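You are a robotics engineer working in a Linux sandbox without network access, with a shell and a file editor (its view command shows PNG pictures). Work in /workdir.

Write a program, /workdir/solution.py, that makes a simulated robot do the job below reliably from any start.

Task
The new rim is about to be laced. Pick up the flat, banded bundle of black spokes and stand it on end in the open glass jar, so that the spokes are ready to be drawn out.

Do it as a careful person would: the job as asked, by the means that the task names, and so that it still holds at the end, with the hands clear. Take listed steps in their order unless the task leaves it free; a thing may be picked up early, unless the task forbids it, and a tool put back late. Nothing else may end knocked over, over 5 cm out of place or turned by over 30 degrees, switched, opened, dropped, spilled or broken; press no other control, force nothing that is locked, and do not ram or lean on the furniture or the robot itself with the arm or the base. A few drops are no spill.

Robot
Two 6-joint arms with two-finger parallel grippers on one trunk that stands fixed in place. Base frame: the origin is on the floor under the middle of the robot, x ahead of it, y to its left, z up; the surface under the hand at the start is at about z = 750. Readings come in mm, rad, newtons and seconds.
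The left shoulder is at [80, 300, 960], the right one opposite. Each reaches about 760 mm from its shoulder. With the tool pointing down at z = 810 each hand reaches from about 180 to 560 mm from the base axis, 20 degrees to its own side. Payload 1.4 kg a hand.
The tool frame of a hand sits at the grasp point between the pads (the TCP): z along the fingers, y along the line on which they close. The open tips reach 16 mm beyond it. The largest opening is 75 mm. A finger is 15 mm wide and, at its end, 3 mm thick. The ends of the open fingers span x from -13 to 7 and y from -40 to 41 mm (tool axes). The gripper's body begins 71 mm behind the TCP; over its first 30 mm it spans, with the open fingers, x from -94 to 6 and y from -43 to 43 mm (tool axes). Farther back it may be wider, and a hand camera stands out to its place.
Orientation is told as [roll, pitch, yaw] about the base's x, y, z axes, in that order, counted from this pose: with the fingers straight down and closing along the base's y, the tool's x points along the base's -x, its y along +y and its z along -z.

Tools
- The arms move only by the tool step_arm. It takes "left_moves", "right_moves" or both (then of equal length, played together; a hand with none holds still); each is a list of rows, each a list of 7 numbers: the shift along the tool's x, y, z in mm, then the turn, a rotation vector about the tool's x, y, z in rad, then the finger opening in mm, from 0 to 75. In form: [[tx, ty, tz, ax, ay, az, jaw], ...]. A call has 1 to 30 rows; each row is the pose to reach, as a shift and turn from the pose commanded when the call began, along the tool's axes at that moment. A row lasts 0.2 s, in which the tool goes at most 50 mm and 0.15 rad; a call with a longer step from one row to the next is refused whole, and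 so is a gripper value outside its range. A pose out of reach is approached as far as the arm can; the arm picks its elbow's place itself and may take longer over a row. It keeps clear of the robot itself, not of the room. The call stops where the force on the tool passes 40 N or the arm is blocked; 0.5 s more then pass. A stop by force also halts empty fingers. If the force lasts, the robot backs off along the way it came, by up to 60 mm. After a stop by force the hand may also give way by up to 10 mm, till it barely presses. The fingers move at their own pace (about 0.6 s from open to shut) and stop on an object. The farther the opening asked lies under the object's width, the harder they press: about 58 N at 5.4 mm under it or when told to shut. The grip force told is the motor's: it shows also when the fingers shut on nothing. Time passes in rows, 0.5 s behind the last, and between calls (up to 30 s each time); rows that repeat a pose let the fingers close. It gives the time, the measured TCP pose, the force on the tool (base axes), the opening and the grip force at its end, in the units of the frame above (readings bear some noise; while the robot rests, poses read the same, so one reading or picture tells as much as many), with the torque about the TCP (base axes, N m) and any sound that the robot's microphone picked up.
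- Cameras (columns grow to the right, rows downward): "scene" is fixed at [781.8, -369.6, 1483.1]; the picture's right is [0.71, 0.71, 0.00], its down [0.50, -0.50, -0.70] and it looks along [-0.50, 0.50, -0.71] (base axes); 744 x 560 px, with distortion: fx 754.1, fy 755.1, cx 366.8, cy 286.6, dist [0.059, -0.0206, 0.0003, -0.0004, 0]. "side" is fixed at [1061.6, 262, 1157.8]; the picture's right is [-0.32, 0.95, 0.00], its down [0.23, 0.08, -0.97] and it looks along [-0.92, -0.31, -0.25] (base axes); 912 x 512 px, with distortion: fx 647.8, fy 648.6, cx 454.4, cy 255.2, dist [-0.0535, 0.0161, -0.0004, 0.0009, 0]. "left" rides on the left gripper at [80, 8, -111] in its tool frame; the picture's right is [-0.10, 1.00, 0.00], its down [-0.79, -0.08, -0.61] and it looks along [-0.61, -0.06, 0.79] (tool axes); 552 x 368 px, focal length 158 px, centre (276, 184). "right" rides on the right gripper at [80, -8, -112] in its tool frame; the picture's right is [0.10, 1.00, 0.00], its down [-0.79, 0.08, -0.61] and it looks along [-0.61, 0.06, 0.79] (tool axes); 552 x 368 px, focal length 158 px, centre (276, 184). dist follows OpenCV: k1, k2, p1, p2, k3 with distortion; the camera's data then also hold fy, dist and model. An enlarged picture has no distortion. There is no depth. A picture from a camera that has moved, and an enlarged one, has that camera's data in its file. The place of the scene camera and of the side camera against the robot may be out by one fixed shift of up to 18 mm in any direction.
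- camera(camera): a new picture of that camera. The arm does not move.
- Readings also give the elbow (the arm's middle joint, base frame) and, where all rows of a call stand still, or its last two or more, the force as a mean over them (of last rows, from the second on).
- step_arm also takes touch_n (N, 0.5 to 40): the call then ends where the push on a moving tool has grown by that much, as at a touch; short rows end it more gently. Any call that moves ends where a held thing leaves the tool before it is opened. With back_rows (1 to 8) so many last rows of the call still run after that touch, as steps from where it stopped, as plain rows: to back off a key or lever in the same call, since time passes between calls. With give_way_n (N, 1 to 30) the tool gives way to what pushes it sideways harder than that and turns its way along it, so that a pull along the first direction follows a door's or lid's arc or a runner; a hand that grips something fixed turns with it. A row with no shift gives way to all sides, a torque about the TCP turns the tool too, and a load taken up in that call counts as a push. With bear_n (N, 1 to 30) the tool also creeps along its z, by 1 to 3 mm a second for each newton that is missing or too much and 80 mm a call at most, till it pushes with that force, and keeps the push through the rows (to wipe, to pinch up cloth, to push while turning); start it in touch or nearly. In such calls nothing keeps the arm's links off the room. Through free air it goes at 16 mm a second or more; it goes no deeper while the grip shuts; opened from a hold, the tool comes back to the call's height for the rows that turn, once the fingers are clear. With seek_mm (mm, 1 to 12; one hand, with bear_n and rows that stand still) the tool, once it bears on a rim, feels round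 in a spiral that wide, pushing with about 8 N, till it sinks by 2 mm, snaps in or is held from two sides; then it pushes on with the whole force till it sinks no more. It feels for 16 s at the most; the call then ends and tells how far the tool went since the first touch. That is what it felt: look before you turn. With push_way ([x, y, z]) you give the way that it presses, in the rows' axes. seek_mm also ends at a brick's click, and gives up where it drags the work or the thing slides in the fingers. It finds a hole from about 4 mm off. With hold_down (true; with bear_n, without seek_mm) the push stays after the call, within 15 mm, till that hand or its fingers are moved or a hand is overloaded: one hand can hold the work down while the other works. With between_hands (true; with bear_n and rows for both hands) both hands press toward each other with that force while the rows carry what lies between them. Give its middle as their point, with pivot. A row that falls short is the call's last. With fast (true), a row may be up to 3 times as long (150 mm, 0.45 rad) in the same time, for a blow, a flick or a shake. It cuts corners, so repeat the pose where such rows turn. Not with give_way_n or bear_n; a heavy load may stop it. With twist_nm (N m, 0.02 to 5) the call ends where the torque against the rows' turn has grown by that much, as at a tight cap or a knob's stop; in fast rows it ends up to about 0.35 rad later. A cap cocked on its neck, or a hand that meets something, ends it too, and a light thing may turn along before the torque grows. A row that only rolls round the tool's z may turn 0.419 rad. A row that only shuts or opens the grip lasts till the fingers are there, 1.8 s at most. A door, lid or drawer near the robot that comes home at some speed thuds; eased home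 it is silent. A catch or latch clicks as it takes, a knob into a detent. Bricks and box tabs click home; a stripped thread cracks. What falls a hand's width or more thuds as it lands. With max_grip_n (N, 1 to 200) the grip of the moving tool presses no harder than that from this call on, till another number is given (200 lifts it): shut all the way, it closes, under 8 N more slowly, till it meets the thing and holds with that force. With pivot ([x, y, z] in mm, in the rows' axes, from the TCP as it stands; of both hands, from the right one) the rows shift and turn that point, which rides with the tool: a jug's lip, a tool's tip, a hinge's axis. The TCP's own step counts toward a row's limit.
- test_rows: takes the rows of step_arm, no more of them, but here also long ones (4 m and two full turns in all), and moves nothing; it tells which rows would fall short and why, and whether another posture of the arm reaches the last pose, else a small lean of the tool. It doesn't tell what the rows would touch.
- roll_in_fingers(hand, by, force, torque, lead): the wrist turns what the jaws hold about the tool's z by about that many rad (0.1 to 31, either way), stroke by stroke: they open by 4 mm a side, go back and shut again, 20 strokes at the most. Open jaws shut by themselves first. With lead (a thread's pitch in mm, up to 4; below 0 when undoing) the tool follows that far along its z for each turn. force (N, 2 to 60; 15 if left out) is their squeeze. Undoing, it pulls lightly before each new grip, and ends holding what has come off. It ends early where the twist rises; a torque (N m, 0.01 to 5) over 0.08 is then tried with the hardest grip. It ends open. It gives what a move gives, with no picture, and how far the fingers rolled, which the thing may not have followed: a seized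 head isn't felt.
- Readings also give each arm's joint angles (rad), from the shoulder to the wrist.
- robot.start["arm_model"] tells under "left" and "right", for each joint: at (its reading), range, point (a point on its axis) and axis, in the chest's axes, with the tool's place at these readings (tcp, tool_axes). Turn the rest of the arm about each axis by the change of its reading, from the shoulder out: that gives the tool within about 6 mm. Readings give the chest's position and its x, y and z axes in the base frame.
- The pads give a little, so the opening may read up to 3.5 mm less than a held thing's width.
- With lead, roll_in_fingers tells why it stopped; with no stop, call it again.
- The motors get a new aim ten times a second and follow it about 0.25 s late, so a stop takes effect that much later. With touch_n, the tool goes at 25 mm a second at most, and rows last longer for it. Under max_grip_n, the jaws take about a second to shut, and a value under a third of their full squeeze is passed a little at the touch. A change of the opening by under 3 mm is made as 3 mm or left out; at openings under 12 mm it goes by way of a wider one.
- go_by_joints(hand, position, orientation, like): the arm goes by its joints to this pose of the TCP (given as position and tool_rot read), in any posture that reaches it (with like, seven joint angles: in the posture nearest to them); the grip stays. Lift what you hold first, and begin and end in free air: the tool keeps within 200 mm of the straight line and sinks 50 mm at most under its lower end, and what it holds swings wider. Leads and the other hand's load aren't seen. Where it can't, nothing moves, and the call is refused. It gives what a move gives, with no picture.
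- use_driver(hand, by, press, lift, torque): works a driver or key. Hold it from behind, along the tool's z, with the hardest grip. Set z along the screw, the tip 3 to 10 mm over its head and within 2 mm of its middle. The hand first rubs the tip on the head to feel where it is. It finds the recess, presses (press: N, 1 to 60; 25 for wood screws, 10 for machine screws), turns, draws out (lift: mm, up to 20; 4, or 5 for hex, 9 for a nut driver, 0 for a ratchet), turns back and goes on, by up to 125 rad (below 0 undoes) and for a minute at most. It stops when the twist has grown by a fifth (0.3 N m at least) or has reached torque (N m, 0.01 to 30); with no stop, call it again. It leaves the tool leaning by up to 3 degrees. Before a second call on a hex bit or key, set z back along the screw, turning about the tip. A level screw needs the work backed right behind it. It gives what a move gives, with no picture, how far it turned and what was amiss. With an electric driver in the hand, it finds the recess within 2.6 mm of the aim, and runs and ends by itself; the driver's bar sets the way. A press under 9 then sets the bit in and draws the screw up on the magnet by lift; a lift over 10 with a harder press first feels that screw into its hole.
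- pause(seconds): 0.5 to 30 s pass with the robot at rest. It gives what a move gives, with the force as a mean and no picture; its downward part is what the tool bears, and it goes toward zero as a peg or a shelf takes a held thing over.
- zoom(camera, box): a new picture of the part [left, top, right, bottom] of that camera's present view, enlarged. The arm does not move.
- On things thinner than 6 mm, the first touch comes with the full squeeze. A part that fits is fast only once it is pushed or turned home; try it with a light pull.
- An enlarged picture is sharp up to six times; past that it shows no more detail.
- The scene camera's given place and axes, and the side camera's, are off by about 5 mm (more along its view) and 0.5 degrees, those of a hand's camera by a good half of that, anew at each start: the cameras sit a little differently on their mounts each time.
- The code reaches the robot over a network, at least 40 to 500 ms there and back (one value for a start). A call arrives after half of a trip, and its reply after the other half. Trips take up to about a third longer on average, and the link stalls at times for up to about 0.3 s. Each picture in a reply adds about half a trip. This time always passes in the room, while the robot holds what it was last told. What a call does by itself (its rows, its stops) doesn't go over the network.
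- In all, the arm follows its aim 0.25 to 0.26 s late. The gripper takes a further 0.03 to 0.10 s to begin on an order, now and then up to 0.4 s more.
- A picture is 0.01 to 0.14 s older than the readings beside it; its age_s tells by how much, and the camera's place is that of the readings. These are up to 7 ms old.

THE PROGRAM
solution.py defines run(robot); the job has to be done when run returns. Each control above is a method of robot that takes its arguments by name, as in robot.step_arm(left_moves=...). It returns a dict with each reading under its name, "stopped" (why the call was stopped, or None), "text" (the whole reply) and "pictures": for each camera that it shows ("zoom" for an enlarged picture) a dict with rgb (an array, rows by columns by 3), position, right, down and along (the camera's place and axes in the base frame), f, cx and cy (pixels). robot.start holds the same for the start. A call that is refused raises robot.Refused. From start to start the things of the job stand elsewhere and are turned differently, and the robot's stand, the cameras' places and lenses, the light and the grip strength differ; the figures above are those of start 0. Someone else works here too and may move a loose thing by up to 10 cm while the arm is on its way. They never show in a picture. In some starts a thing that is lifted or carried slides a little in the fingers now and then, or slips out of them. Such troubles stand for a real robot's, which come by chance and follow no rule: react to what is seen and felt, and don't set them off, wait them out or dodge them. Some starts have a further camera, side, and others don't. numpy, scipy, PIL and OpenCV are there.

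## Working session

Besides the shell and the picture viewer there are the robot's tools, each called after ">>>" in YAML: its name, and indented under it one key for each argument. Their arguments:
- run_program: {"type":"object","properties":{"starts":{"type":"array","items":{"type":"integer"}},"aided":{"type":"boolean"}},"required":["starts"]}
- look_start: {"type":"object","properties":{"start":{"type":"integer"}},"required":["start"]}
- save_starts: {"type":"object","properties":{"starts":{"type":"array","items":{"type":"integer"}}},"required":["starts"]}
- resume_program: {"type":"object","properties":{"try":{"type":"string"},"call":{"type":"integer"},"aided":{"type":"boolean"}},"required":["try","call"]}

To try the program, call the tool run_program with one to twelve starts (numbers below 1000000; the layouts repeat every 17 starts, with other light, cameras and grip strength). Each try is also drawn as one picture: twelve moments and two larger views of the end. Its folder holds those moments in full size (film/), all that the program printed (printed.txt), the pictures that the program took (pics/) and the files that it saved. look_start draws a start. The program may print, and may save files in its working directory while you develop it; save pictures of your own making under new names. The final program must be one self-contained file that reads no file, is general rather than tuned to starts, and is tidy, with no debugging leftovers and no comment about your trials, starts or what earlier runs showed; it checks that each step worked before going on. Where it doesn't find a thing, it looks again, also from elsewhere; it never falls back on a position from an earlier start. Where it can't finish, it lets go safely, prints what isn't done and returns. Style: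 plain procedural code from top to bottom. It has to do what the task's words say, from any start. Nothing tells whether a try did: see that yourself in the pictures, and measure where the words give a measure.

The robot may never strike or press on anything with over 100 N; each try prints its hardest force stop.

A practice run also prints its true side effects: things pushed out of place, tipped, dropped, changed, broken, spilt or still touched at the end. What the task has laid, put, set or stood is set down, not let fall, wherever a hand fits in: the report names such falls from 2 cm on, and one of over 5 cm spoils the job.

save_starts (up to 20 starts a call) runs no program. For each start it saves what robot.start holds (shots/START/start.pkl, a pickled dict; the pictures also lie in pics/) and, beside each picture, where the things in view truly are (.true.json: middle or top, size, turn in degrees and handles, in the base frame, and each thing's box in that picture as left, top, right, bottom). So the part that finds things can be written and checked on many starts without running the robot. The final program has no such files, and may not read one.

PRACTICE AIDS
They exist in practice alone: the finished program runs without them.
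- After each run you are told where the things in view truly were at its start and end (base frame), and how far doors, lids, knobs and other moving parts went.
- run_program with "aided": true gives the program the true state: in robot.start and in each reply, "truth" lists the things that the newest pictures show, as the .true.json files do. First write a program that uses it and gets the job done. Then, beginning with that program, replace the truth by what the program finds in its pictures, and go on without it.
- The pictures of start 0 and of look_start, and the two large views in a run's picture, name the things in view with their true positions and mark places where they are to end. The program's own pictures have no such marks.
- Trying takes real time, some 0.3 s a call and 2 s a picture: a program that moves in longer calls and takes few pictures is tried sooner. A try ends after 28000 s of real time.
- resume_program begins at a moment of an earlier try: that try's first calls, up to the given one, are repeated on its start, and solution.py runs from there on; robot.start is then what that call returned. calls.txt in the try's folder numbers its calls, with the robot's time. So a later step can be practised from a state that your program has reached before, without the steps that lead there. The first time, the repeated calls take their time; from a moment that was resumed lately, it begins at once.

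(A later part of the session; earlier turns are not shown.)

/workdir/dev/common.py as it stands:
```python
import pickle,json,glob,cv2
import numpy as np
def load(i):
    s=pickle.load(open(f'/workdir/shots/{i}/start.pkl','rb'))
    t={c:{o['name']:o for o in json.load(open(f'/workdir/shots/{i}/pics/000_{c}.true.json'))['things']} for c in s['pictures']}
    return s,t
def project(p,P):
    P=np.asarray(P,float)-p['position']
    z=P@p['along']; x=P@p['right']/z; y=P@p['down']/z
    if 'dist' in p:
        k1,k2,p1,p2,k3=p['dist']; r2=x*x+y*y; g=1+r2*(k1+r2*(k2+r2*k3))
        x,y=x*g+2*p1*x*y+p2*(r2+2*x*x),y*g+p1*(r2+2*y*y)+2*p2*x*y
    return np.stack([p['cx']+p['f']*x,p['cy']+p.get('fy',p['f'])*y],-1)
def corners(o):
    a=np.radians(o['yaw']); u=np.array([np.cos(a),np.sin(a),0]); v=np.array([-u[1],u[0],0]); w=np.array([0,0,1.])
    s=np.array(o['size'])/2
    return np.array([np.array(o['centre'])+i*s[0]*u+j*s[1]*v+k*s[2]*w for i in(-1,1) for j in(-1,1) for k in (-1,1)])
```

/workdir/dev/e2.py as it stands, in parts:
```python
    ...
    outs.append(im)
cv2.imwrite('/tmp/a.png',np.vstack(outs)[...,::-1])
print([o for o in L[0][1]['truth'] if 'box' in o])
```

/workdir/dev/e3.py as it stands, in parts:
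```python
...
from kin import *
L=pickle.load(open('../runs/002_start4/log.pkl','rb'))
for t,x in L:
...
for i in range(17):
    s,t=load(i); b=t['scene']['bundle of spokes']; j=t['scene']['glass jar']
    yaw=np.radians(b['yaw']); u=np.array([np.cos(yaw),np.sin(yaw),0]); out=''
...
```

```bash
cd /workdir/dev; cat > e4.py <<'E'
from common import *
L=pickle.load(open('../runs/002_start4/log.pkl','rb'))
Z=[x['pictures']['zoom'] for t,x in L if t=='zoom']
th=np.linspace(0,2*np.pi,120,endpoint=False)
def ring(c,r,z): return np.stack([c[0]+r*np.cos(th),c[1]+r*np.sin(th),0*th+c[2]+z],-1)
def energy(p,G,P):
    q=project(p,P); t=np.roll(q,-1,0)-np.roll(q,1,0); t/=np.linalg.norm(t,axis=1)[:,None]
    q=q.astype(np.float32)
    g=cv2.remap(G,q[None,:,0],q[None,:,1],cv2.INTER_LINEAR)[0]
    return np.sqrt(np.abs(g[:,0]*t[:,1]-g[:,1]*t[:,0])).mean()
from scipy.optimize import minimize
ims=[]
for p in (Z[2],Z[3]):
    I=cv2.GaussianBlur(np.log(p['rgb'].mean(2).astype(np.float32)+8),(0,0),1.0)
    G=np.dstack([cv2.Sobel(I,-1,1,0),cv2.Sobel(I,-1,0,1)])
    Gb=cv2.GaussianBlur(I,(0,0),1)-cv2.GaussianBlur(I,(0,0),5)
    best=max((-cv2.remap(Gb,*project(p,ring((550+dx,100+dy,750),r,103)).astype(np.float32).T[:,None],cv2.INTER_LINEAR).mean(),dx,dy,r) for dx in np.arange(-20,20,.5) for dy in np.arange(-20,20,.5) for r in np.arange(38,44,.5))
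    print(best); c=(550+best[1],100+best[2],750)
    M=np.array([[energy(p,G,ring(c,r,z)) for r in np.arange(30,56,.25)] for z in np.arange(110,-8,-.25)])
    M=cv2.resize(cv2.applyColorMap((255*(M-M.min())/np.ptp(M)).astype(np.uint8),cv2.COLORMAP_JET),None,fx=2,fy=2)
    for z in range(0,110,10): cv2.putText(M,str(z),(0,int((110-z)*8)+4),0,.4,(255,255,255))
    for r in range(35,56,5): cv2.putText(M,'|'+str(r),(int((r-30)*8)-2,12),0,.4,(255,255,255))
    im=cv2.resize(p['rgb'][...,::-1].copy(),None,fx=1.6,fy=1.6)
    for r,z in((best[3],103),(44,87),(50,70),(50,3)):
        for u,v in project(p,ring(c,r,z))[::2]: cv2.circle(im,(int(u*1.6),int(v*1.6)),1,(0,255,0),-1)
    x0=int(project(p,c)[0]*1.6)-380
    im=im[:,x0:x0+760]; im=np.pad(im,((0,M.shape[0]-im.shape[0]),(0,0),(0,0)))
    ims+= [im,M]
cv2.imwrite('/tmp/a.png',np.hstack(ims))
E
python3 e4.py
```

```text
(np.float32(0.44211757), np.float64(7.5), np.float64(-12.0), np.float64(43.0))
(np.float32(0.26169294), np.float64(-9.5), np.float64(3.5), np.float64(43.5))
```

View /tmp/a.png

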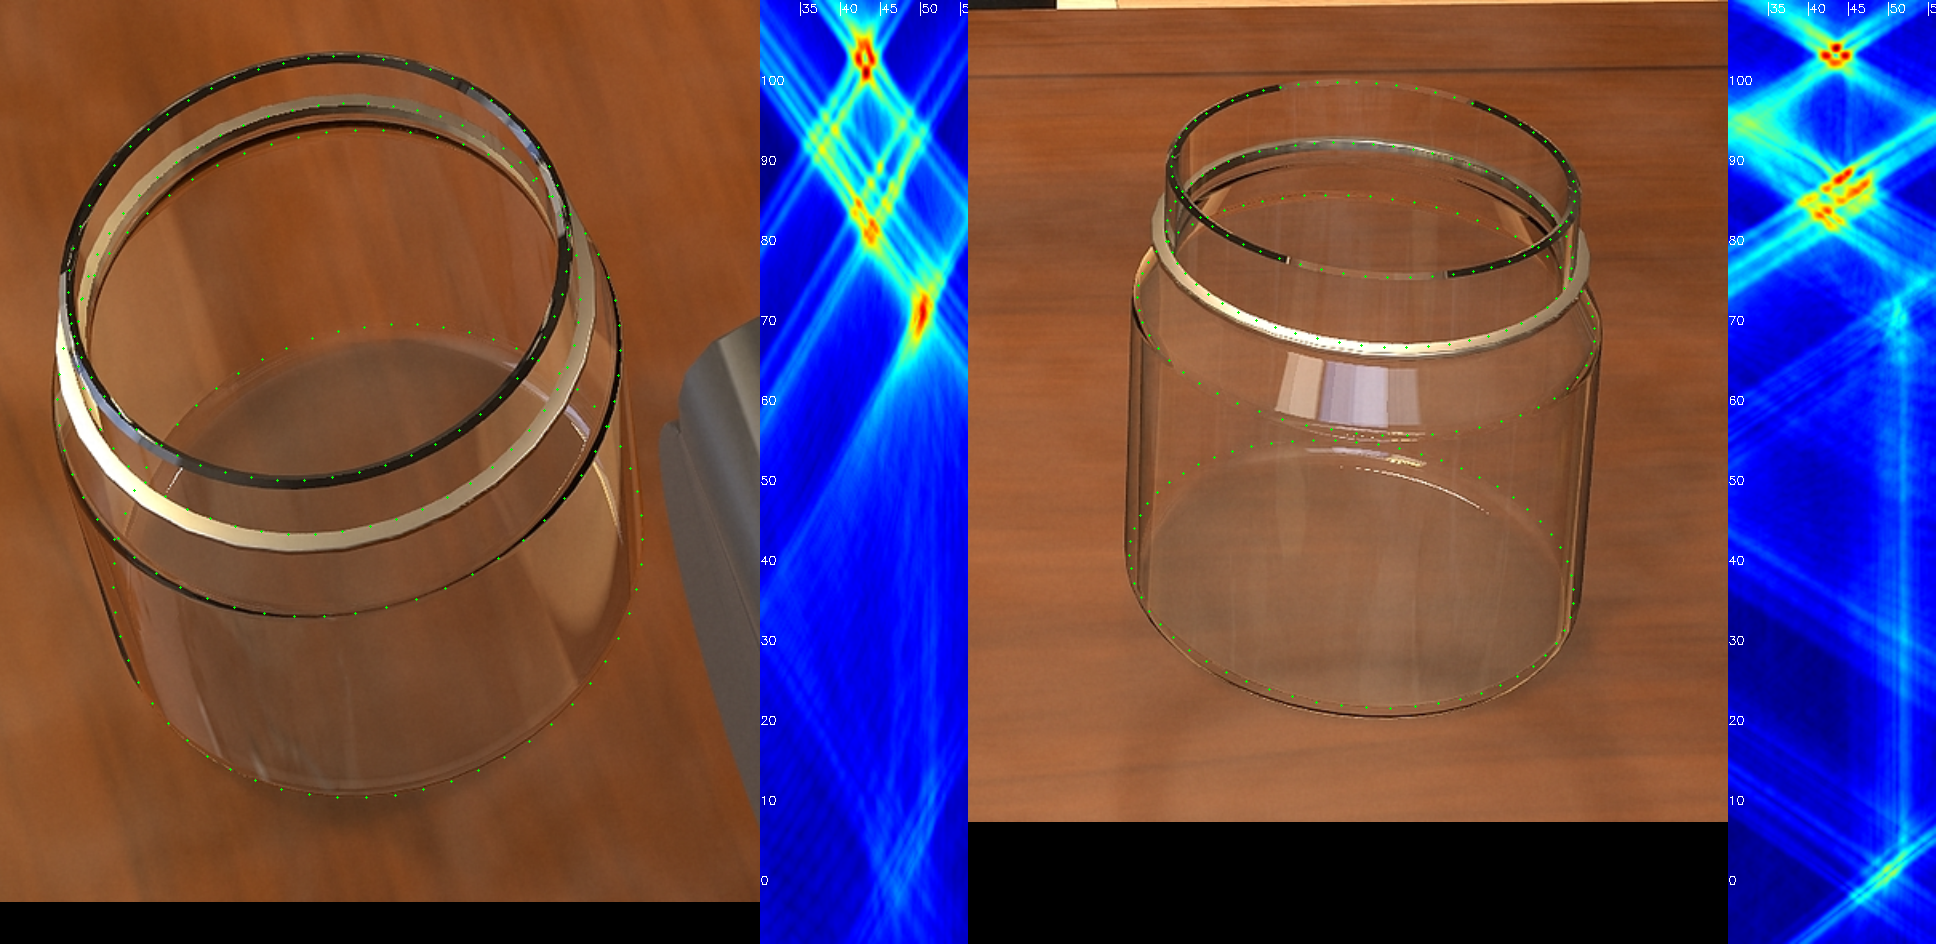

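>>> save_starts:
  starts: [17,18,19,20,21,22,23,24,25,26,27,28,29,30,31,32,33]

```text
shots/17: start.pkl, pics/000_scene.true.json, pics/000_right.true.json, pics/000_left.true.json, pics/000_side.true.json
shots/18: start.pkl, pics/000_scene.true.json, pics/000_right.true.json, pics/000_left.true.json, pics/000_side.true.json
shots/19: start.pkl, pics/000_scene.true.json, pics/000_right.true.json, pics/000_left.true.json, pics/000_side.true.json
shots/20: start.pkl, pics/000_scene.true.json, pics/000_right.true.json, pics/000_left.true.json, pics/000_side.true.json
shots/21: start.pkl, pics/000_scene.true.json, pics/000_right.true.json, pics/000_left.true.json, pics/000_side.true.json
shots/22: start.pkl, pics/000_scene.true.json, pics/000_right.true.json, pics/000_left.true.json, pics/000_side.true.json
shots/23: start.pkl, pics/000_scene.true.json, pics/000_right.true.json, pics/000_left.true.json, pics/000_side.true.json
shots/24: start.pkl, pics/000_scene.true.json, pics/000_right.true.json, pics/000_left.true.json, pics/000_side.true.json
shots/25: start.pkl, pics/000_scene.true.json, pics/000_right.true.json, pics/000_left.true.json, pics/000_side.true.json
shots/26: start.pkl, pics/000_scene.true.json, pics/000_right.true.json, pics/000_left.true.json, pics/000_side.true.json
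shots/27: start.pkl, pics/000_scene.true.json, pics/000_right.true.json, pics/000_left.true.json, pics/000_side.true.json
shots/28: start.pkl, pics/000_scene.true.json, pics/000_right.true.json, pics/000_left.true.json, pics/000_side.true.json
shots/29: start.pkl, pics/000_scene.true.json, pics/000_right.true.json, pics/000_left.true.json, pics/000_side.true.json
shots/30: start.pkl, pics/000_scene.true.json, pics/000_right.true.json, pics/000_left.true.json, pics/000_side.true.json
shots/31: start.pkl, pics/000_scene.true.json, pics/000_right.true.json, pics/000_left.true.json, pics/000_side.true.json
shots/32: start.pkl, pics/000_scene.true.json, pics/000_right.true.json, pics/000_left.true.json, pics/000_side.true.json
shots/33: start.pkl, pics/000_scene.true.json, pics/000_right.true.json, pics/000_left.true.json, pics/000_side.true.json
```

>>> save_starts:
  starts: [34,35,36,37,38,39,40,41,42,43,44,45,46,47,48,49,50]

```text
shots/34: start.pkl, pics/000_scene.true.json, pics/000_right.true.json, pics/000_left.true.json, pics/000_side.true.json
shots/35: start.pkl, pics/000_scene.true.json, pics/000_right.true.json, pics/000_left.true.json, pics/000_side.true.json
shots/36: start.pkl, pics/000_scene.true.json, pics/000_right.true.json, pics/000_left.true.json, pics/000_side.true.json
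shots/37: start.pkl, pics/000_scene.true.json, pics/000_right.true.json, pics/000_left.true.json, pics/000_side.true.json
shots/38: start.pkl, pics/000_scene.true.json, pics/000_right.true.json, pics/000_left.true.json, pics/000_side.true.json
shots/39: start.pkl, pics/000_scene.true.json, pics/000_right.true.json, pics/000_left.true.json, pics/000_side.true.json
shots/40: start.pkl, pics/000_scene.true.json, pics/000_right.true.json, pics/000_left.true.json, pics/000_side.true.json
shots/41: start.pkl, pics/000_scene.true.json, pics/000_right.true.json, pics/000_left.true.json, pics/000_side.true.json
shots/42: start.pkl, pics/000_scene.true.json, pics/000_right.true.json, pics/000_left.true.json, pics/000_side.true.json
shots/43: start.pkl, pics/000_scene.true.json, pics/000_right.true.json, pics/000_left.true.json, pics/000_side.true.json
shots/44: start.pkl, pics/000_scene.true.json, pics/000_right.true.json, pics/000_left.true.json, pics/000_side.true.json
shots/45: start.pkl, pics/000_scene.true.json, pics/000_right.true.json, pics/000_left.true.json, pics/000_side.true.json
shots/46: start.pkl, pics/000_scene.true.json, pics/000_right.true.json, pics/000_left.true.json, pics/000_side.true.json
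shots/47: start.pkl, pics/000_scene.true.json, pics/000_right.true.json, pics/000_left.true.json, pics/000_side.true.json
shots/48: start.pkl, pics/000_scene.true.json, pics/000_right.true.json, pics/000_left.true.json, pics/000_side.true.json
shots/49: start.pkl, pics/000_scene.true.json, pics/000_right.true.json, pics/000_left.true.json, pics/000_side.true.json
shots/50: start.pkl, pics/000_scene.true.json, pics/000_right.true.json, pics/000_left.true.json, pics/000_side.true.json
```

```bash
cd /workdir/dev; cat > vis.py <<'E'
import cv2
import numpy as np
from scipy.optimize import least_squares
from scipy.spatial.transform import Rotation as Rot
from common import project
TABLE=750.; UP=np.array([0,0,1.])
def sample(image, uv):
    flat = np.nan_to_num(uv).clip(-9999, 9999).reshape(-1, 2).astype(np.float32)
    count = len(flat)
    flat = np.resize(flat, (-(-count // 1024), 1024, 2))
    out = cv2.remap(image, flat, None, cv2.INTER_LINEAR, borderMode=cv2.BORDER_CONSTANT)
    return out.reshape(-1, *image.shape[2:])[:count].reshape(*uv.shape[:-1], *image.shape[2:])

def tone(pic, blur):
    rgb = pic['rgb'].astype(np.float32)
    return cv2.GaussianBlur(np.log(0.6*rgb[...,0]+0.4*rgb[...,1] + 25), (0, 0), blur)

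def find_bundle(pic, middle, reach):
    step=2.
    u,v=np.meshgrid(np.arange(-86,87,step),np.arange(-30,31,step))
    body=(abs(u)<75)&(abs(v)<19)
    band=body&((abs(u-29.5)<7)|(abs(u-58)<7))
    template=cv2.GaussianBlur((2.0*band-body).astype(np.float32),(0,0),0.8)
    n=int((reach+90)/step)
    gx,gy=np.meshgrid(np.arange(-n,n+1)*step,np.arange(-n,n+1)*step)
    uv=project(pic,np.stack([gx+middle[0],gy+middle[1],0*gx+TABLE+3],-1))
    H,W=pic['rgb'].shape[:2]
    scale=pic['f']/np.linalg.norm(np.r_[middle[:2],TABLE]-pic['position'])
    I=tone(pic,max(.5,scale))
    top=sample(I-I.mean(),uv)
    best=[]
    for deg in range(0,360,5):
        M=cv2.getRotationMatrix2D((n,n),deg,1)
        fit=cv2.matchTemplate(cv2.warpAffine(top,M,top.shape)+NOISE[:2*n+1,:2*n+1],template,cv2.TM_CCOEFF_NORMED)
        _,score,_,(a,b)=cv2.minMaxLoc(fit)
        xy=cv2.invertAffineTransform(M)@[a+43,b+15,1]
        best.append((score,np.r_[(xy-n)*step+middle[:2],TABLE+2],np.radians(deg)))
    return sorted(best,key=lambda b:-b[0])
NOISE=np.random.default_rng(0).normal(0,.05,(1200,1200)).astype(np.float32)

RINGS=((42.8,103,1.),(44.3,86,.8),(50,71,.4),(49,2,.3))
def edge_field(pic, blur):
    I=tone(pic,blur)
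    gx,gy=cv2.Sobel(I,-1,1,0)/8,cv2.Sobel(I,-1,0,1)/8
    J=cv2.GaussianBlur(np.dstack([gx*gx-gy*gy,2*gx*gy,gx*gx+gy*gy]),(0,0),1.2*blur)
    floor=3*np.median(J[...,2])
    return J[...,:2]/(J[...,2:]+floor)
def jar_outline(view,n=36):
    th=np.linspace(0,2*np.pi,n,endpoint=False)
    out=np.stack([np.cos(th),np.sin(th),0*th],-1); tan=np.cross(UP,out)
    P=[r*out+z*UP for r,z,w in RINGS]; T=[tan]*len(RINGS); Wt=[np.full(n,w) for r,z,w in RINGS]
    return np.vstack(P),np.vstack(T),np.concatenate(Wt)
def jar_scores(pic,field,places):
    P,T,w=jar_outline(None)
    X=places[:,None]+P
    uv=project(pic,X); t=project(pic,X+T)-uv
    t/=np.linalg.norm(t,axis=-1,keepdims=True)+1e-9
    f=sample(field,uv)
    s=-(f[...,0]*(t[...,0]**2-t[...,1]**2)+f[...,1]*2*t[...,0]*t[...,1])
    return s@w/w.sum()
E
cat > e5.py <<'E'
from common import *
from vis import *
import time,sys
for i in range(51):
    s,t=load(i); out=f'{i:2d}'
    for c in ('scene','side'):
        p=s['pictures'][c]; b=t[c].get('bundle of spokes'); j=t[c].get('glass jar')
        t0=time.time(); B=find_bundle(p,np.array([480,0.]),330); t1=time.time()
        sc,cen,yaw=B[0]
        second=max([x[0] for x in B if np.linalg.norm(x[1]-cen)>100]+[0])
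        out+=f" | {c} B {sc:.2f} ({second:.2f}) e {np.linalg.norm((cen-b['centre'])[:2]):4.0f} {(np.degrees(yaw)-b['yaw']+180)%360-180:4.0f}"
        gx,gy=np.meshgrid(np.arange(260,800,4.),np.arange(-340,340,4.)); pl=np.stack([gx,gy,0*gx+750],-1).reshape(-1,3)
        S=jar_scores(p,edge_field(p,1.0),pl); k=S.argmax(); far=np.linalg.norm(pl-pl[k],axis=1)>50
        out+=f" J {S[k]:.2f} ({S[far].max():.2f}) e {np.linalg.norm((pl[k]-j['centre'])[:2]):4.0f}"
    print(out,f'{t1-t0:.1f} {time.time()-t1:.1f}',flush=True)
E
python3 e5.py
```

```text
 0 | scene B 0.87 (0.55) e    6    0 J 0.65 (0.24) e    8 | side B 0.60 (0.55) e   15    0 J 0.53 (0.36) e   17 0.3 1.2
 1 | scene B 0.95 (0.52) e   14    0 J 0.59 (0.23) e   22 | side B 0.93 (0.67) e   20    0 J 0.67 (0.28) e   20 0.3 1.2
 2 | scene B 0.96 (0.55) e   21    1 J 0.61 (0.26) e   21 | side B 0.95 (0.55) e   18    1 J 0.58 (0.38) e   21 0.3 0.7
 3 | scene B 0.86 (0.58) e   14    4 J 0.51 (0.47) e  455 | side B 0.54 (0.54) e  160   79 J 0.39 (0.37) e   33 0.2 0.8
 4 | scene B 0.96 (0.55) e   18   -1 J 0.76 (0.23) e   13 | side B 0.81 (0.56) e    7   -1 J 0.56 (0.37) e   11 0.2 0.9
 5 | scene B 0.95 (0.57) e    6    1 J 0.72 (0.26) e    9 | side B 0.62 (0.55) e   18   -4 J 0.58 (0.39) e    8 0.5 1.0
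 6 | scene B 0.95 (0.55) e    6    0 J 0.71 (0.23) e    3 | side B 0.91 (0.54) e   16    0 J 0.52 (0.34) e   23 0.2 0.8
 7 | scene B 0.96 (0.61) e   14    2 J 0.80 (0.26) e   11 | side B 0.66 (0.55) e   19    2 J 0.47 (0.28) e   25 0.3 0.8
 8 | scene B 0.95 (0.57) e    2   -2 J 0.67 (0.33) e    1 | side B 0.90 (0.52) e   25    3 J 0.45 (0.32) e   23 0.2 0.8
 9 | scene B 0.96 (0.58) e    7    0 J 0.65 (0.22) e   12 | side B 0.95 (0.56) e   21    0 J 0.54 (0.44) e   26 0.3 0.9
10 | scene B 0.97 (0.59) e    8    0 J 0.48 (0.30) e   14 | side B 0.94 (0.57) e   10    0 J 0.42 (0.35) e   23 0.3 0.9
11 | scene B 0.94 (0.52) e    1   -2 J 0.71 (0.32) e    6 | side B 0.92 (0.54) e   14   -2 J 0.43 (0.34) e   16 0.4 1.4
12 | scene B 0.96 (0.56) e    4    0 J 0.70 (0.32) e    2 | side B 0.90 (0.55) e   19    0 J 0.41 (0.34) e   43 0.3 0.9
13 | scene B 0.96 (0.53) e    5    2 J 0.77 (0.22) e    4 | side B 0.93 (0.54) e   10    2 J 0.52 (0.49) e  199 0.6 1.3
14 | scene B 0.95 (0.56) e    7   -2 J 0.73 (0.28) e    7 | side B 0.86 (0.55) e   20   -2 J 0.43 (0.42) e  257 0.4 1.2
15 | scene B 0.84 (0.55) e   23    0 J 0.74 (0.32) e   27 | side B 0.90 (0.52) e   19    0 J 0.42 (0.29) e   23 0.4 1.0
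16 | scene B 0.85 (0.54) e   10    1 J 0.72 (0.26) e    2 | side B 0.89 (0.65) e   12    1 J 0.53 (0.31) e   13 0.4 1.2
17 | scene B 0.84 (0.59) e   32    0 J 0.67 (0.24) e   29 | side B 0.74 (0.56) e   15    0 J 0.51 (0.37) e   21 0.3 1.2
18 | scene B 0.97 (0.58) e   10    0 J 0.68 (0.31) e    8 | side B 0.92 (0.58) e   34    0 J 0.48 (0.43) e   49 0.3 0.9
19 | scene B 0.96 (0.54) e   16    1 J 0.73 (0.32) e   22 | side B 0.92 (0.55) e   15    1 J 0.56 (0.30) e   16 0.3 0.9
20 | scene B 0.95 (0.57) e   10   -1 J 0.76 (0.26) e    8 | side B 0.71 (0.55) e   32    4 J 0.46 (0.40) e   29 0.3 0.9
21 | scene B 0.96 (0.56) e   16   -1 J 0.77 (0.22) e   18 | side B 0.85 (0.56) e   43   -1 J 0.42 (0.39) e   45 0.4 1.2
22 | scene B 0.90 (0.54) e   22    1 J 0.71 (0.28) e   27 | side B 0.79 (0.54) e   33    1 J 0.55 (0.31) e   27 0.2 0.7
23 | scene B 0.97 (0.56) e   16    0 J 0.71 (0.29) e   21 | side B 0.91 (0.55) e    9    0 J 0.45 (0.31) e   20 0.3 0.9
24 | scene B 0.87 (0.60) e   12   -3 J 0.72 (0.25) e   16 | side B 0.77 (0.55) e   35   -3 J 0.46 (0.31) e   45 0.2 0.7
25 | scene B 0.95 (0.55) e   14    3 J 0.68 (0.22) e   14 | side B 0.89 (0.52) e   29    3 J 0.45 (0.32) e   26 0.2 0.7
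26 | scene B 0.96 (0.61) e   13    0 J 0.66 (0.23) e   13 | side B 0.93 (0.54) e   23    0 J 0.44 (0.44) e   29 0.4 0.8
27 | scene B 0.96 (0.52) e   13    0 J 0.51 (0.25) e   15 | side B 0.96 (0.54) e    9    0 J 0.47 (0.30) e   17 0.3 0.8
28 | scene B 0.91 (0.57) e    7    3 J 0.69 (0.20) e    9 | side B 0.93 (0.53) e   12   -2 J 0.70 (0.32) e   11 0.3 1.0
29 | scene B 0.97 (0.58) e    3    0 J 0.64 (0.29) e    7 | side B 0.95 (0.58) e   18    0 J 0.54 (0.41) e   19 0.4 1.5
30 | scene B 0.92 (0.55) e   24    2 J 0.70 (0.24) e   22 | side B 0.89 (0.55) e   23    2 J 0.44 (0.43) e  288 0.3 1.0
31 | scene B 0.95 (0.55) e    9   -2 J 0.77 (0.30) e   10 | side B 0.87 (0.59) e   16    3 J 0.40 (0.31) e   20 0.3 0.9
32 | scene B 0.85 (0.56) e   27    0 J 0.66 (0.29) e   27 | side B 0.68 (0.60) e   22    0 J 0.50 (0.33) e   26 0.4 1.2
33 | scene B 0.91 (0.59) e    7    1 J 0.65 (0.34) e    5 | side B 0.86 (0.54) e   11    1 J 0.41 (0.30) e   14 0.3 1.1
34 | scene B 0.85 (0.57) e    8    0 J 0.56 (0.28) e    9 | side B 0.61 (0.55) e    9    5 J 0.57 (0.39) e   15 0.4 1.1
35 | scene B 0.95 (0.56) e   15    0 J 0.72 (0.28) e   15 | side B 0.93 (0.59) e   33    0 J 0.48 (0.43) e   52 0.3 1.0
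36 | scene B 0.97 (0.59) e   14    1 J 0.75 (0.31) e   10 | side B 0.93 (0.60) e   11    1 J 0.39 (0.33) e   18 0.3 1.2
37 | scene B 0.96 (0.57) e    6   -1 J 0.76 (0.22) e    9 | side B 0.76 (0.52) e   39   -1 J 0.29 (0.29) e  375 0.3 0.8
38 | scene B 0.96 (0.55) e    7   -1 J 0.77 (0.25) e    7 | side B 0.73 (0.53) e   23    4 J 0.36 (0.32) e   44 0.3 0.8
39 | scene B 0.88 (0.63) e    9    1 J 0.68 (0.28) e    9 | side B 0.88 (0.52) e    2    1 J 0.52 (0.36) e    6 0.4 1.0
40 | scene B 0.91 (0.58) e   12    0 J 0.73 (0.42) e    6 | side B 0.92 (0.54) e   12    0 J 0.44 (0.31) e   14 0.3 1.0
41 | scene B 0.91 (0.56) e    5    2 J 0.67 (0.27) e   11 | side B 0.77 (0.59) e   16    2 J 0.50 (0.31) e   19 0.2 1.1
42 | scene B 0.95 (0.56) e    5    3 J 0.61 (0.20) e    5 | side B 0.84 (0.55) e   27    3 J 0.37 (0.36) e  306 0.2 1.1
43 | scene B 0.97 (0.58) e    7    0 J 0.75 (0.32) e    4 | side B 0.94 (0.56) e    6    0 J 0.58 (0.41) e   14 0.2 0.9
44 | scene B 0.96 (0.53) e   10    0 J 0.59 (0.22) e   14 | side B 0.94 (0.59) e    6    0 J 0.41 (0.31) e   10 0.3 1.3
45 | scene B 0.89 (0.56) e    7    3 J 0.73 (0.23) e    5 | side B 0.91 (0.57) e   22   -2 J 0.52 (0.37) e   25 0.2 1.1
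46 | scene B 0.96 (0.56) e    7    0 J 0.64 (0.26) e    5 | side B 0.96 (0.59) e   24    0 J 0.53 (0.34) e   30 0.2 0.9
47 | scene B 0.95 (0.58) e   18    2 J 0.71 (0.23) e   14 | side B 0.89 (0.55) e   43    2 J 0.51 (0.38) e   51 0.2 1.1
48 | scene B 0.95 (0.57) e    8   -2 J 0.73 (0.26) e   12 | side B 0.84 (0.53) e   11   -2 J 0.55 (0.36) e   11 0.4 1.4
49 | scene B 0.95 (0.60) e   17    0 J 0.56 (0.30) e   19 | side B 0.77 (0.54) e   12    0 J 0.53 (0.35) e   19 0.4 1.0
50 | scene B 0.94 (0.56) e   12    1 J 0.61 (0.26) e    7 | side B 0.78 (0.60) e   19   -4 J 0.31 (0.31) e  173 0.3 0.8
```

```bash
cd /workdir/dev; cat > p_head.py <<'E'
"""Stands the flat bundle of spokes, heads up, in the open glass jar.

All lengths are in mm and all angles in rad. A pose is a pair (position, axes),
with the axes as the columns of a matrix.
"""
import cv2
import numpy as np
from scipy.optimize import least_squares
from scipy.spatial.transform import Rotation

UP = np.array([0.0, 0.0, 1.0])
TABLE = 750.0
HANDS = ("right", "left")

# The arms: swing, shoulder, elbow, wrist pitch, wrist sway and roll.
BASE = {"left": np.array([60.0, 300.0, 960.0]), "right": np.array([60.0, -300.0, 960.0])}
SHOULDER, UPPER_ARM, FOREARM, FOREARM_CRANK = 20.0, 264.0, 252.3, 0.24
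WRIST, TOOL_LENGTH, TOOL_OFFSET = 74.0, 166.4, 43.8
JOINT_LOW = np.array([-1.7, -1.53, 0.24, -1.53, -1.53, -2.05])
JOINT_HIGH = np.array([1.7, 2.05, 3.05, 1.53, 1.53, 2.05])
TOOL_DOWN = np.diag([-1.0, 1.0, -1.0])
FINGERTIP = np.array([0.0, 0.0, 14.0])
OPEN = 60.0

# Balls (x, y, z, radius) in the tool frame that cover the hand with its fingers at OPEN.
HAND_BALLS = np.array(
    [[x, side * y, z, r] for side in (-1, 1) for x, y, z, r in (
        (0, 32, 9, 7), (-5, 35, -6, 12), (-12, 39, -26, 18), (-8, 48, -52, 16),
        (-42, 46, -54, 16), (-82, 46, -60, 14), (-8, 28, -85, 19), (-44, 28, -85, 19),
        (-80, 28, -85, 19))]
    + [[-44, 0, -125, 36], [10, 0, -122, 16], [45, 0, -120, 16], [80, 0, -113, 24]], float)

# The bundle's frame: x toward the heads, y across, z out of its flat face.
HALF_LENGTH, HALF_WIDTH, HALF_THICKNESS = 74.5, 19.0, 2.0
BANDS = ((22.5, 36.5), (51.5, 65.5))
GRIP_SPOT = 52.0

JAR_RADIUS, JAR_HEIGHT, JAR_FLOOR, MOUTH_RADIUS = 50.0, 103.0, 7.0, 41.0
# Rings (radius, height, weight) that show on the glass: rim, bead, shoulder and foot.
JAR_RINGS = ((42.8, 103.0, 1.0), (44.3, 86.0, 0.8), (50.0, 71.0, 0.4), (49.0, 2.0, 0.3))

E
cat > p_motion.py <<'E'

# ---------------------------------------------------------------- geometry

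def dot(a, b):
    return np.sum(a * b, axis=-1)


def length(a):
    return np.linalg.norm(a, axis=-1)


def heading(yaw):
    return np.stack([np.cos(yaw), np.sin(yaw), np.zeros_like(yaw)], axis=-1)


def bearing(vector):
    return np.arctan2(vector[..., 1], vector[..., 0])


def turn(rotation_vector):
    return Rotation.from_rotvec(rotation_vector).as_matrix()


def turn_vector(matrix):
    return Rotation.from_matrix(matrix).as_rotvec()


def levelling(normal):
    """The smallest turn that makes this direction point straight up."""
    axis = np.cross(normal, UP)
    return turn(axis * np.arctan2(length(axis), normal[2]) / max(length(axis), 1e-9))


def tool_axes(yaw, pitch):
    """Fingers down, then swung toward the heading `yaw` by `pitch`; they close level."""
    yaw, pitch = np.broadcast_arrays(yaw, pitch)
    ahead, sine, cosine = heading(yaw), np.sin(pitch)[..., None], np.cos(pitch)[..., None]
    return np.stack([-cosine * ahead - sine * UP, np.cross(UP, ahead),
                     sine * ahead - cosine * UP], axis=-1)


def arm_points(hand, joints):
    """The tool's pose and the arm's elbow, wrist joint, wrist centre and sway axis."""
    swing, shoulder, elbow, pitch, sway, roll = np.moveaxis(joints, -1, 0)[..., None]
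    out = heading(swing[..., 0])

    def leaning(angle):
        return np.sin(angle) * out + np.cos(angle) * UP

    pitch = shoulder + elbow + pitch
    elbow_at = BASE[hand] + SHOULDER * out + UPPER_ARM * leaning(shoulder)
    joint_at = elbow_at + FOREARM * leaning(shoulder + elbow - FOREARM_CRANK)
    centre = joint_at + WRIST * leaning(pitch)
    sway_axis = leaning(pitch - np.pi / 2)
    z = np.cos(sway) * leaning(pitch) + np.sin(sway) * np.cross(UP, out)
    x = -np.cos(roll) * sway_axis - np.sin(roll) * np.cross(z, sway_axis)
    pose = centre + TOOL_OFFSET * x + TOOL_LENGTH * z, np.stack([x, np.cross(z, x), z], axis=-1)
    return pose, elbow_at, joint_at, centre, sway_axis


def joints_for(hand, position, axes):
    """The joint angles for a tool pose; out of reach, the elbow comes out stretched."""
    x, z = axes[..., 0], axes[..., 2]
    centre = position - TOOL_OFFSET * x - TOOL_LENGTH * z - BASE[hand]
    swing = bearing(centre)
    out = heading(swing)
    pitch = np.arctan2(dot(z, out), z[..., 2]) % (2 * np.pi)
    sway_axis = np.sin(pitch)[..., None] * UP - np.cos(pitch)[..., None] * out
    radius = dot(centre, out) - WRIST * np.sin(pitch) - SHOULDER
    height = centre[..., 2] - WRIST * np.cos(pitch)
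    cosine = (radius ** 2 + height ** 2 - UPPER_ARM ** 2 - FOREARM ** 2) / (2 * UPPER_ARM * FOREARM)
    bend = np.arccos(np.clip(cosine, -1, 1))
    shoulder = np.arctan2(radius, height) - np.arctan2(
        FOREARM * np.sin(bend), UPPER_ARM + FOREARM * np.cos(bend))
    elbow = bend + FOREARM_CRANK
    sway = np.arcsin(np.clip(dot(z, np.cross(UP, out)), -1, 1))
    roll = np.arctan2(dot(np.cross(x, sway_axis), z), -dot(sway_axis, x))
    return np.stack([swing, shoulder, elbow, pitch - shoulder - elbow, sway, roll], axis=-1)


def joint_room(joints):
    """How far the nearest joint is from its end; the elbow needs twice the room."""
    room = np.minimum(joints - JOINT_LOW, JOINT_HIGH - joints)
    return (room * [1, 1, 0.5, 1, 1, 1]).min(axis=-1)


def arm_balls(hand, joints, held=None):
    """Centres and radii of balls that cover the arm, the hand and a held bundle."""
    (position, axes), elbow, joint, centre, sway_axis = arm_points(hand, joints)
    local = HAND_BALLS
    if held is not None:
        along, across = np.meshgrid(np.linspace(-72, 72, 13), [-16, 0, 16])
        flat = held[0] + along.reshape(-1, 1) * held[1][:, 0] + across.reshape(-1, 1) * held[1][:, 1]
        local = np.vstack([local, np.c_[flat, np.full(len(flat), 4.0)]])
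    links = np.stack([centre, centre + 55 * sway_axis, joint, 0.7 * joint + 0.3 * elbow,
                      0.35 * joint + 0.65 * elbow, elbow], axis=-2)
    on_tool = position[..., None, :] + local[:, :3] @ np.swapaxes(axes, -1, -2)
    return np.concatenate([on_tool, links], axis=-2), np.r_[local[:, 3], 38, 42, 50, 45, 45, 55]


def jar_gap(balls, jar):
    """The least distance between the balls and the jar, taken as a solid cylinder."""
    centres, radii = balls
    beside = length(centres[..., :2] - jar[:2]) - JAR_RADIUS
    above = centres[..., 2] - jar[2] - JAR_HEIGHT
    outside = np.hypot(beside.clip(0), above.clip(0)) + np.maximum(beside, above).clip(None, 0)
    return (outside - radii).min(axis=-1)


def table_gap(balls):
    return (balls[0][..., 2] - balls[1]).min(axis=-1) - TABLE


# ---------------------------------------------------------------- moving

def read_pose(rig, hand):
    reading = rig["reading"]
    axes = Rotation.from_euler("xyz", reading[hand + "_tool_rot"]).as_matrix() @ TOOL_DOWN
    return np.array(reading[hand + "_position"], float), axes


def follow(rig, hand, poses, jaw=None, **options):
    """Plays the poses as rows. Tells whether the arm went through them unhindered."""
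    if jaw is not None:
        rig["jaw"][hand] = jaw
    for first in range(0, len(poses), 30):
        part = poses[first:first + 30]
        position, axes = rig["aim"][hand]
        rows = [[*map(float, axes.T @ (p - position)), *map(float, turn_vector(axes.T @ a)),
                 float(rig["jaw"][hand])] for p, a in part]
        rig["reading"] = rig["robot"].step_arm(**{hand + "_moves": rows}, **options)
        rig["aim"][hand] = part[-1]
        if rig["reading"]["stopped"] or "out of reach" in rig["reading"]["text"]:
            rig["aim"][hand] = read_pose(rig, hand)
            return False
    return True


def eased(count):
    return (1 - np.cos(np.pi * np.arange(1, count + 1) / count)) / 2


def go_straight(rig, hand, position, axes, step=12.0, **options):
    start, start_axes = rig["aim"][hand]
    spin = turn_vector(axes @ start_axes.T)
    count = int(1.6 * max(length(position - start) / step, length(spin) / 0.08)) + 1
    poses = [(start + s * (position - start), turn(s * spin) @ start_axes) for s in eased(count)]
    return follow(rig, hand, poses, **options)


def nudge(rig, hand, position, axes, **options):
    """Moves so that the pose as read, not the command, comes to this pose."""
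    (aim, aim_axes), (now, now_axes) = rig["aim"][hand], read_pose(rig, hand)
    return go_straight(rig, hand, aim + position - now, axes @ now_axes.T @ aim_axes, **options)


def set_jaw(rig, hand, opening, **options):
    return follow(rig, hand, [rig["aim"][hand]] * 6, jaw=opening, **options)


def plan_path(rig, hand, goal, jar, held=None, margin=30.0):
    """Joint angles along the shortest curve that keeps off the table, jar and other arm."""
    start = joints_for(hand, *rig["aim"][hand])
    other = HANDS[1 - HANDS.index(hand)]
    others, other_radii = arm_balls(other, joints_for(other, *read_pose(rig, other)))
    s = np.linspace(0, 1, 41)[:, None]
    rng = np.random.default_rng(0)
    best, best_cost = None, np.inf
    for spread in np.linspace(0, 0.7, 400):
        bows = rng.normal(0, spread, (2, 6)) * [0.4, 1, 1, 1, 0.3, 0.3]
        path = start + s * (goal - start) + 3 * s * (1 - s) * ((1 - s) * bows[0] + s * bows[1])
        balls = arm_balls(hand, path, held)
        gaps = [table_gap(balls) + 5, 300 * joint_room(path),
                balls[0][..., 0].min(axis=-1) - 60,
                (length(balls[0][:, :, None] - others) - balls[1][:, None] - other_radii).min((1, 2))]
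        if jar is not None:
            gaps.append(jar_gap(balls, jar))
        gaps = np.array(gaps)
        travel = np.r_[0, np.cumsum(length(np.diff(balls[0], axis=0)).mean(axis=-1))]
        wanted = np.minimum(margin, np.minimum(gaps[:, :1] + 0.15 * travel,
                                               gaps[:, -1:] + 0.15 * (travel[-1] - travel)))
        cost = travel[-1] + 30 * (wanted - gaps).max()
        if cost < best_cost and (gaps > np.minimum(wanted - 3, 10)).all():
            best, best_cost = path, cost
    return best


def travel_to(rig, hand, position, axes, jar, held=None, margin=30.0, **options):
    path = plan_path(rig, hand, joints_for(hand, position, axes), jar, held, margin)
    if path is None:
        return False
    positions, turns = arm_points(hand, path)[0]
    spins = length(turn_vector(turns[1:] @ np.swapaxes(turns[:-1], 1, 2)))
    rows = np.r_[0, np.cumsum(np.maximum(length(np.diff(positions, axis=0)) / 35, spins / 0.12) + 1e-6)]
    at = eased(int(1.6 * rows[-1]) + 1) * rows[-1]
    joints = np.stack([np.interp(at, rows, angles) for angles in path.T], axis=-1)
    return follow(rig, hand, list(zip(*arm_points(hand, joints)[0])), **options)


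def park(rig, hand, jar):
    """Draws the arm back to its own side, out of the other's way and the cameras' view."""
    yaw = 0.4 * np.sign(BASE[hand][1])
    position = BASE[hand] + 300 * heading(yaw) - 30 * UP
    return travel_to(rig, hand, position, tool_axes(yaw, 0.0), jar, margin=45)

E
cat > t_data1.py <<'E'

def project(p,P):
    P=np.asarray(P,float)-p['position']
    z=P@p['along']; x=P@p['right']/z; y=P@p['down']/z
    return np.stack([p['cx']+p['f']*x,p['cy']+p.get('fy',p['f'])*y],-1)
def run(robot):
    import pickle
    LOG=[]
    rig={'robot':robot,'reading':robot.start,'jaw':{h:OPEN for h in HANDS}}
    rig['aim']={h:read_pose(rig,h) for h in HANDS}
    T={o['name']:o for o in robot.start['truth']}
    c=np.array(T['bundle of spokes']['centre']); yaw=np.radians(T['bundle of spokes']['yaw']); jar=np.r_[T['glass jar']['centre'][:2],TABLE]
    for h in HANDS: print('park',park(rig,h,jar))
    LOG.append(('scene',robot.camera(camera='scene'),None))
    opts=[]
    for h in HANDS:
        for a in (0,.17,.3):
            R=tool_axes(yaw,-a); p=c+GRIP_SPOT*heading(yaw)-R@FINGERTIP
            opts.append((min(joint_room(joints_for(h,p+dz*UP,R)) for dz in (0,50))+a*.5,h,a,p,R))
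    m,h,a,p,R=max(opts,key=lambda o:o[0]); print(m,h,a)
    def look(tag):
        x=robot.camera(camera=h); LOG.append((tag,x,rig['reading'],h))
        x=robot.zoom(camera=h,box=[126,0,426,200]); LOG.append((tag+'z',x,rig['reading'],h))
        print(tag,np.round(read_pose(rig,h)[0]-rig['aim'][h][0],1),rig['reading']['stopped'])
    out=heading(bearing(p-BASE[h]))
    print(travel_to(rig,h,p+130*UP-40*out,R,jar)); look('high')
    print(go_straight(rig,h,p+55*UP,R)); look('mid')
    print(go_straight(rig,h,p+50*UP-35*heading(yaw),R)); look('back')
    print(go_straight(rig,h,p+30*UP,R)); look('low')
    print(go_straight(rig,h,p+30*UP,turn(.08*heading(yaw))@R)); look('roll')
    print(go_straight(rig,h,p+30*UP+12*R[:,1],turn(-.08*heading(yaw))@R)); look('roll2')
    pickle.dump(LOG,open('log.pkl','wb'))
E
cat p_head.py p_motion.py t_data1.py > ../solution.py; python3 - <<'E'
import sys; sys.path.insert(0,'/workdir')
from solution import *
import time
q=np.array([[.3,.5,1.4,.4,.3,-.7],[.1,.9,1.,1.,-.3,1.7]])
print(joints_for('left',*arm_points('left',q)[0]))
import pickle
s=pickle.load(open('/workdir/shots/0/start.pkl','rb'))
rig={'reading':s}; rig['aim']={h:read_pose(rig,h) for h in HANDS}
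t=time.time(); P=plan_path(rig,'right',joints_for('right',np.array([450,50,900.]),tool_axes(1.,0.2)),np.array([450,-100,750.])); print(time.time()-t); print(np.round(arm_points('right',P[::5])[0][0]))
E
```

```text
[[ 0.3  0.5  1.4  0.4  0.3 -0.7]
 [ 0.1  0.9  1.   1.  -0.3  1.7]]
0.9453387260437012
[[ 398. -302.  884.]
 [ 427. -265.  894.]
 [ 450. -223.  900.]
 [ 465. -178.  904.]
 [ 474. -131.  906.]
 [ 475.  -85.  905.]
 [ 469.  -40.  903.]
 [ 457.    2.  900.]
 [ 439.   40.  894.]]
```

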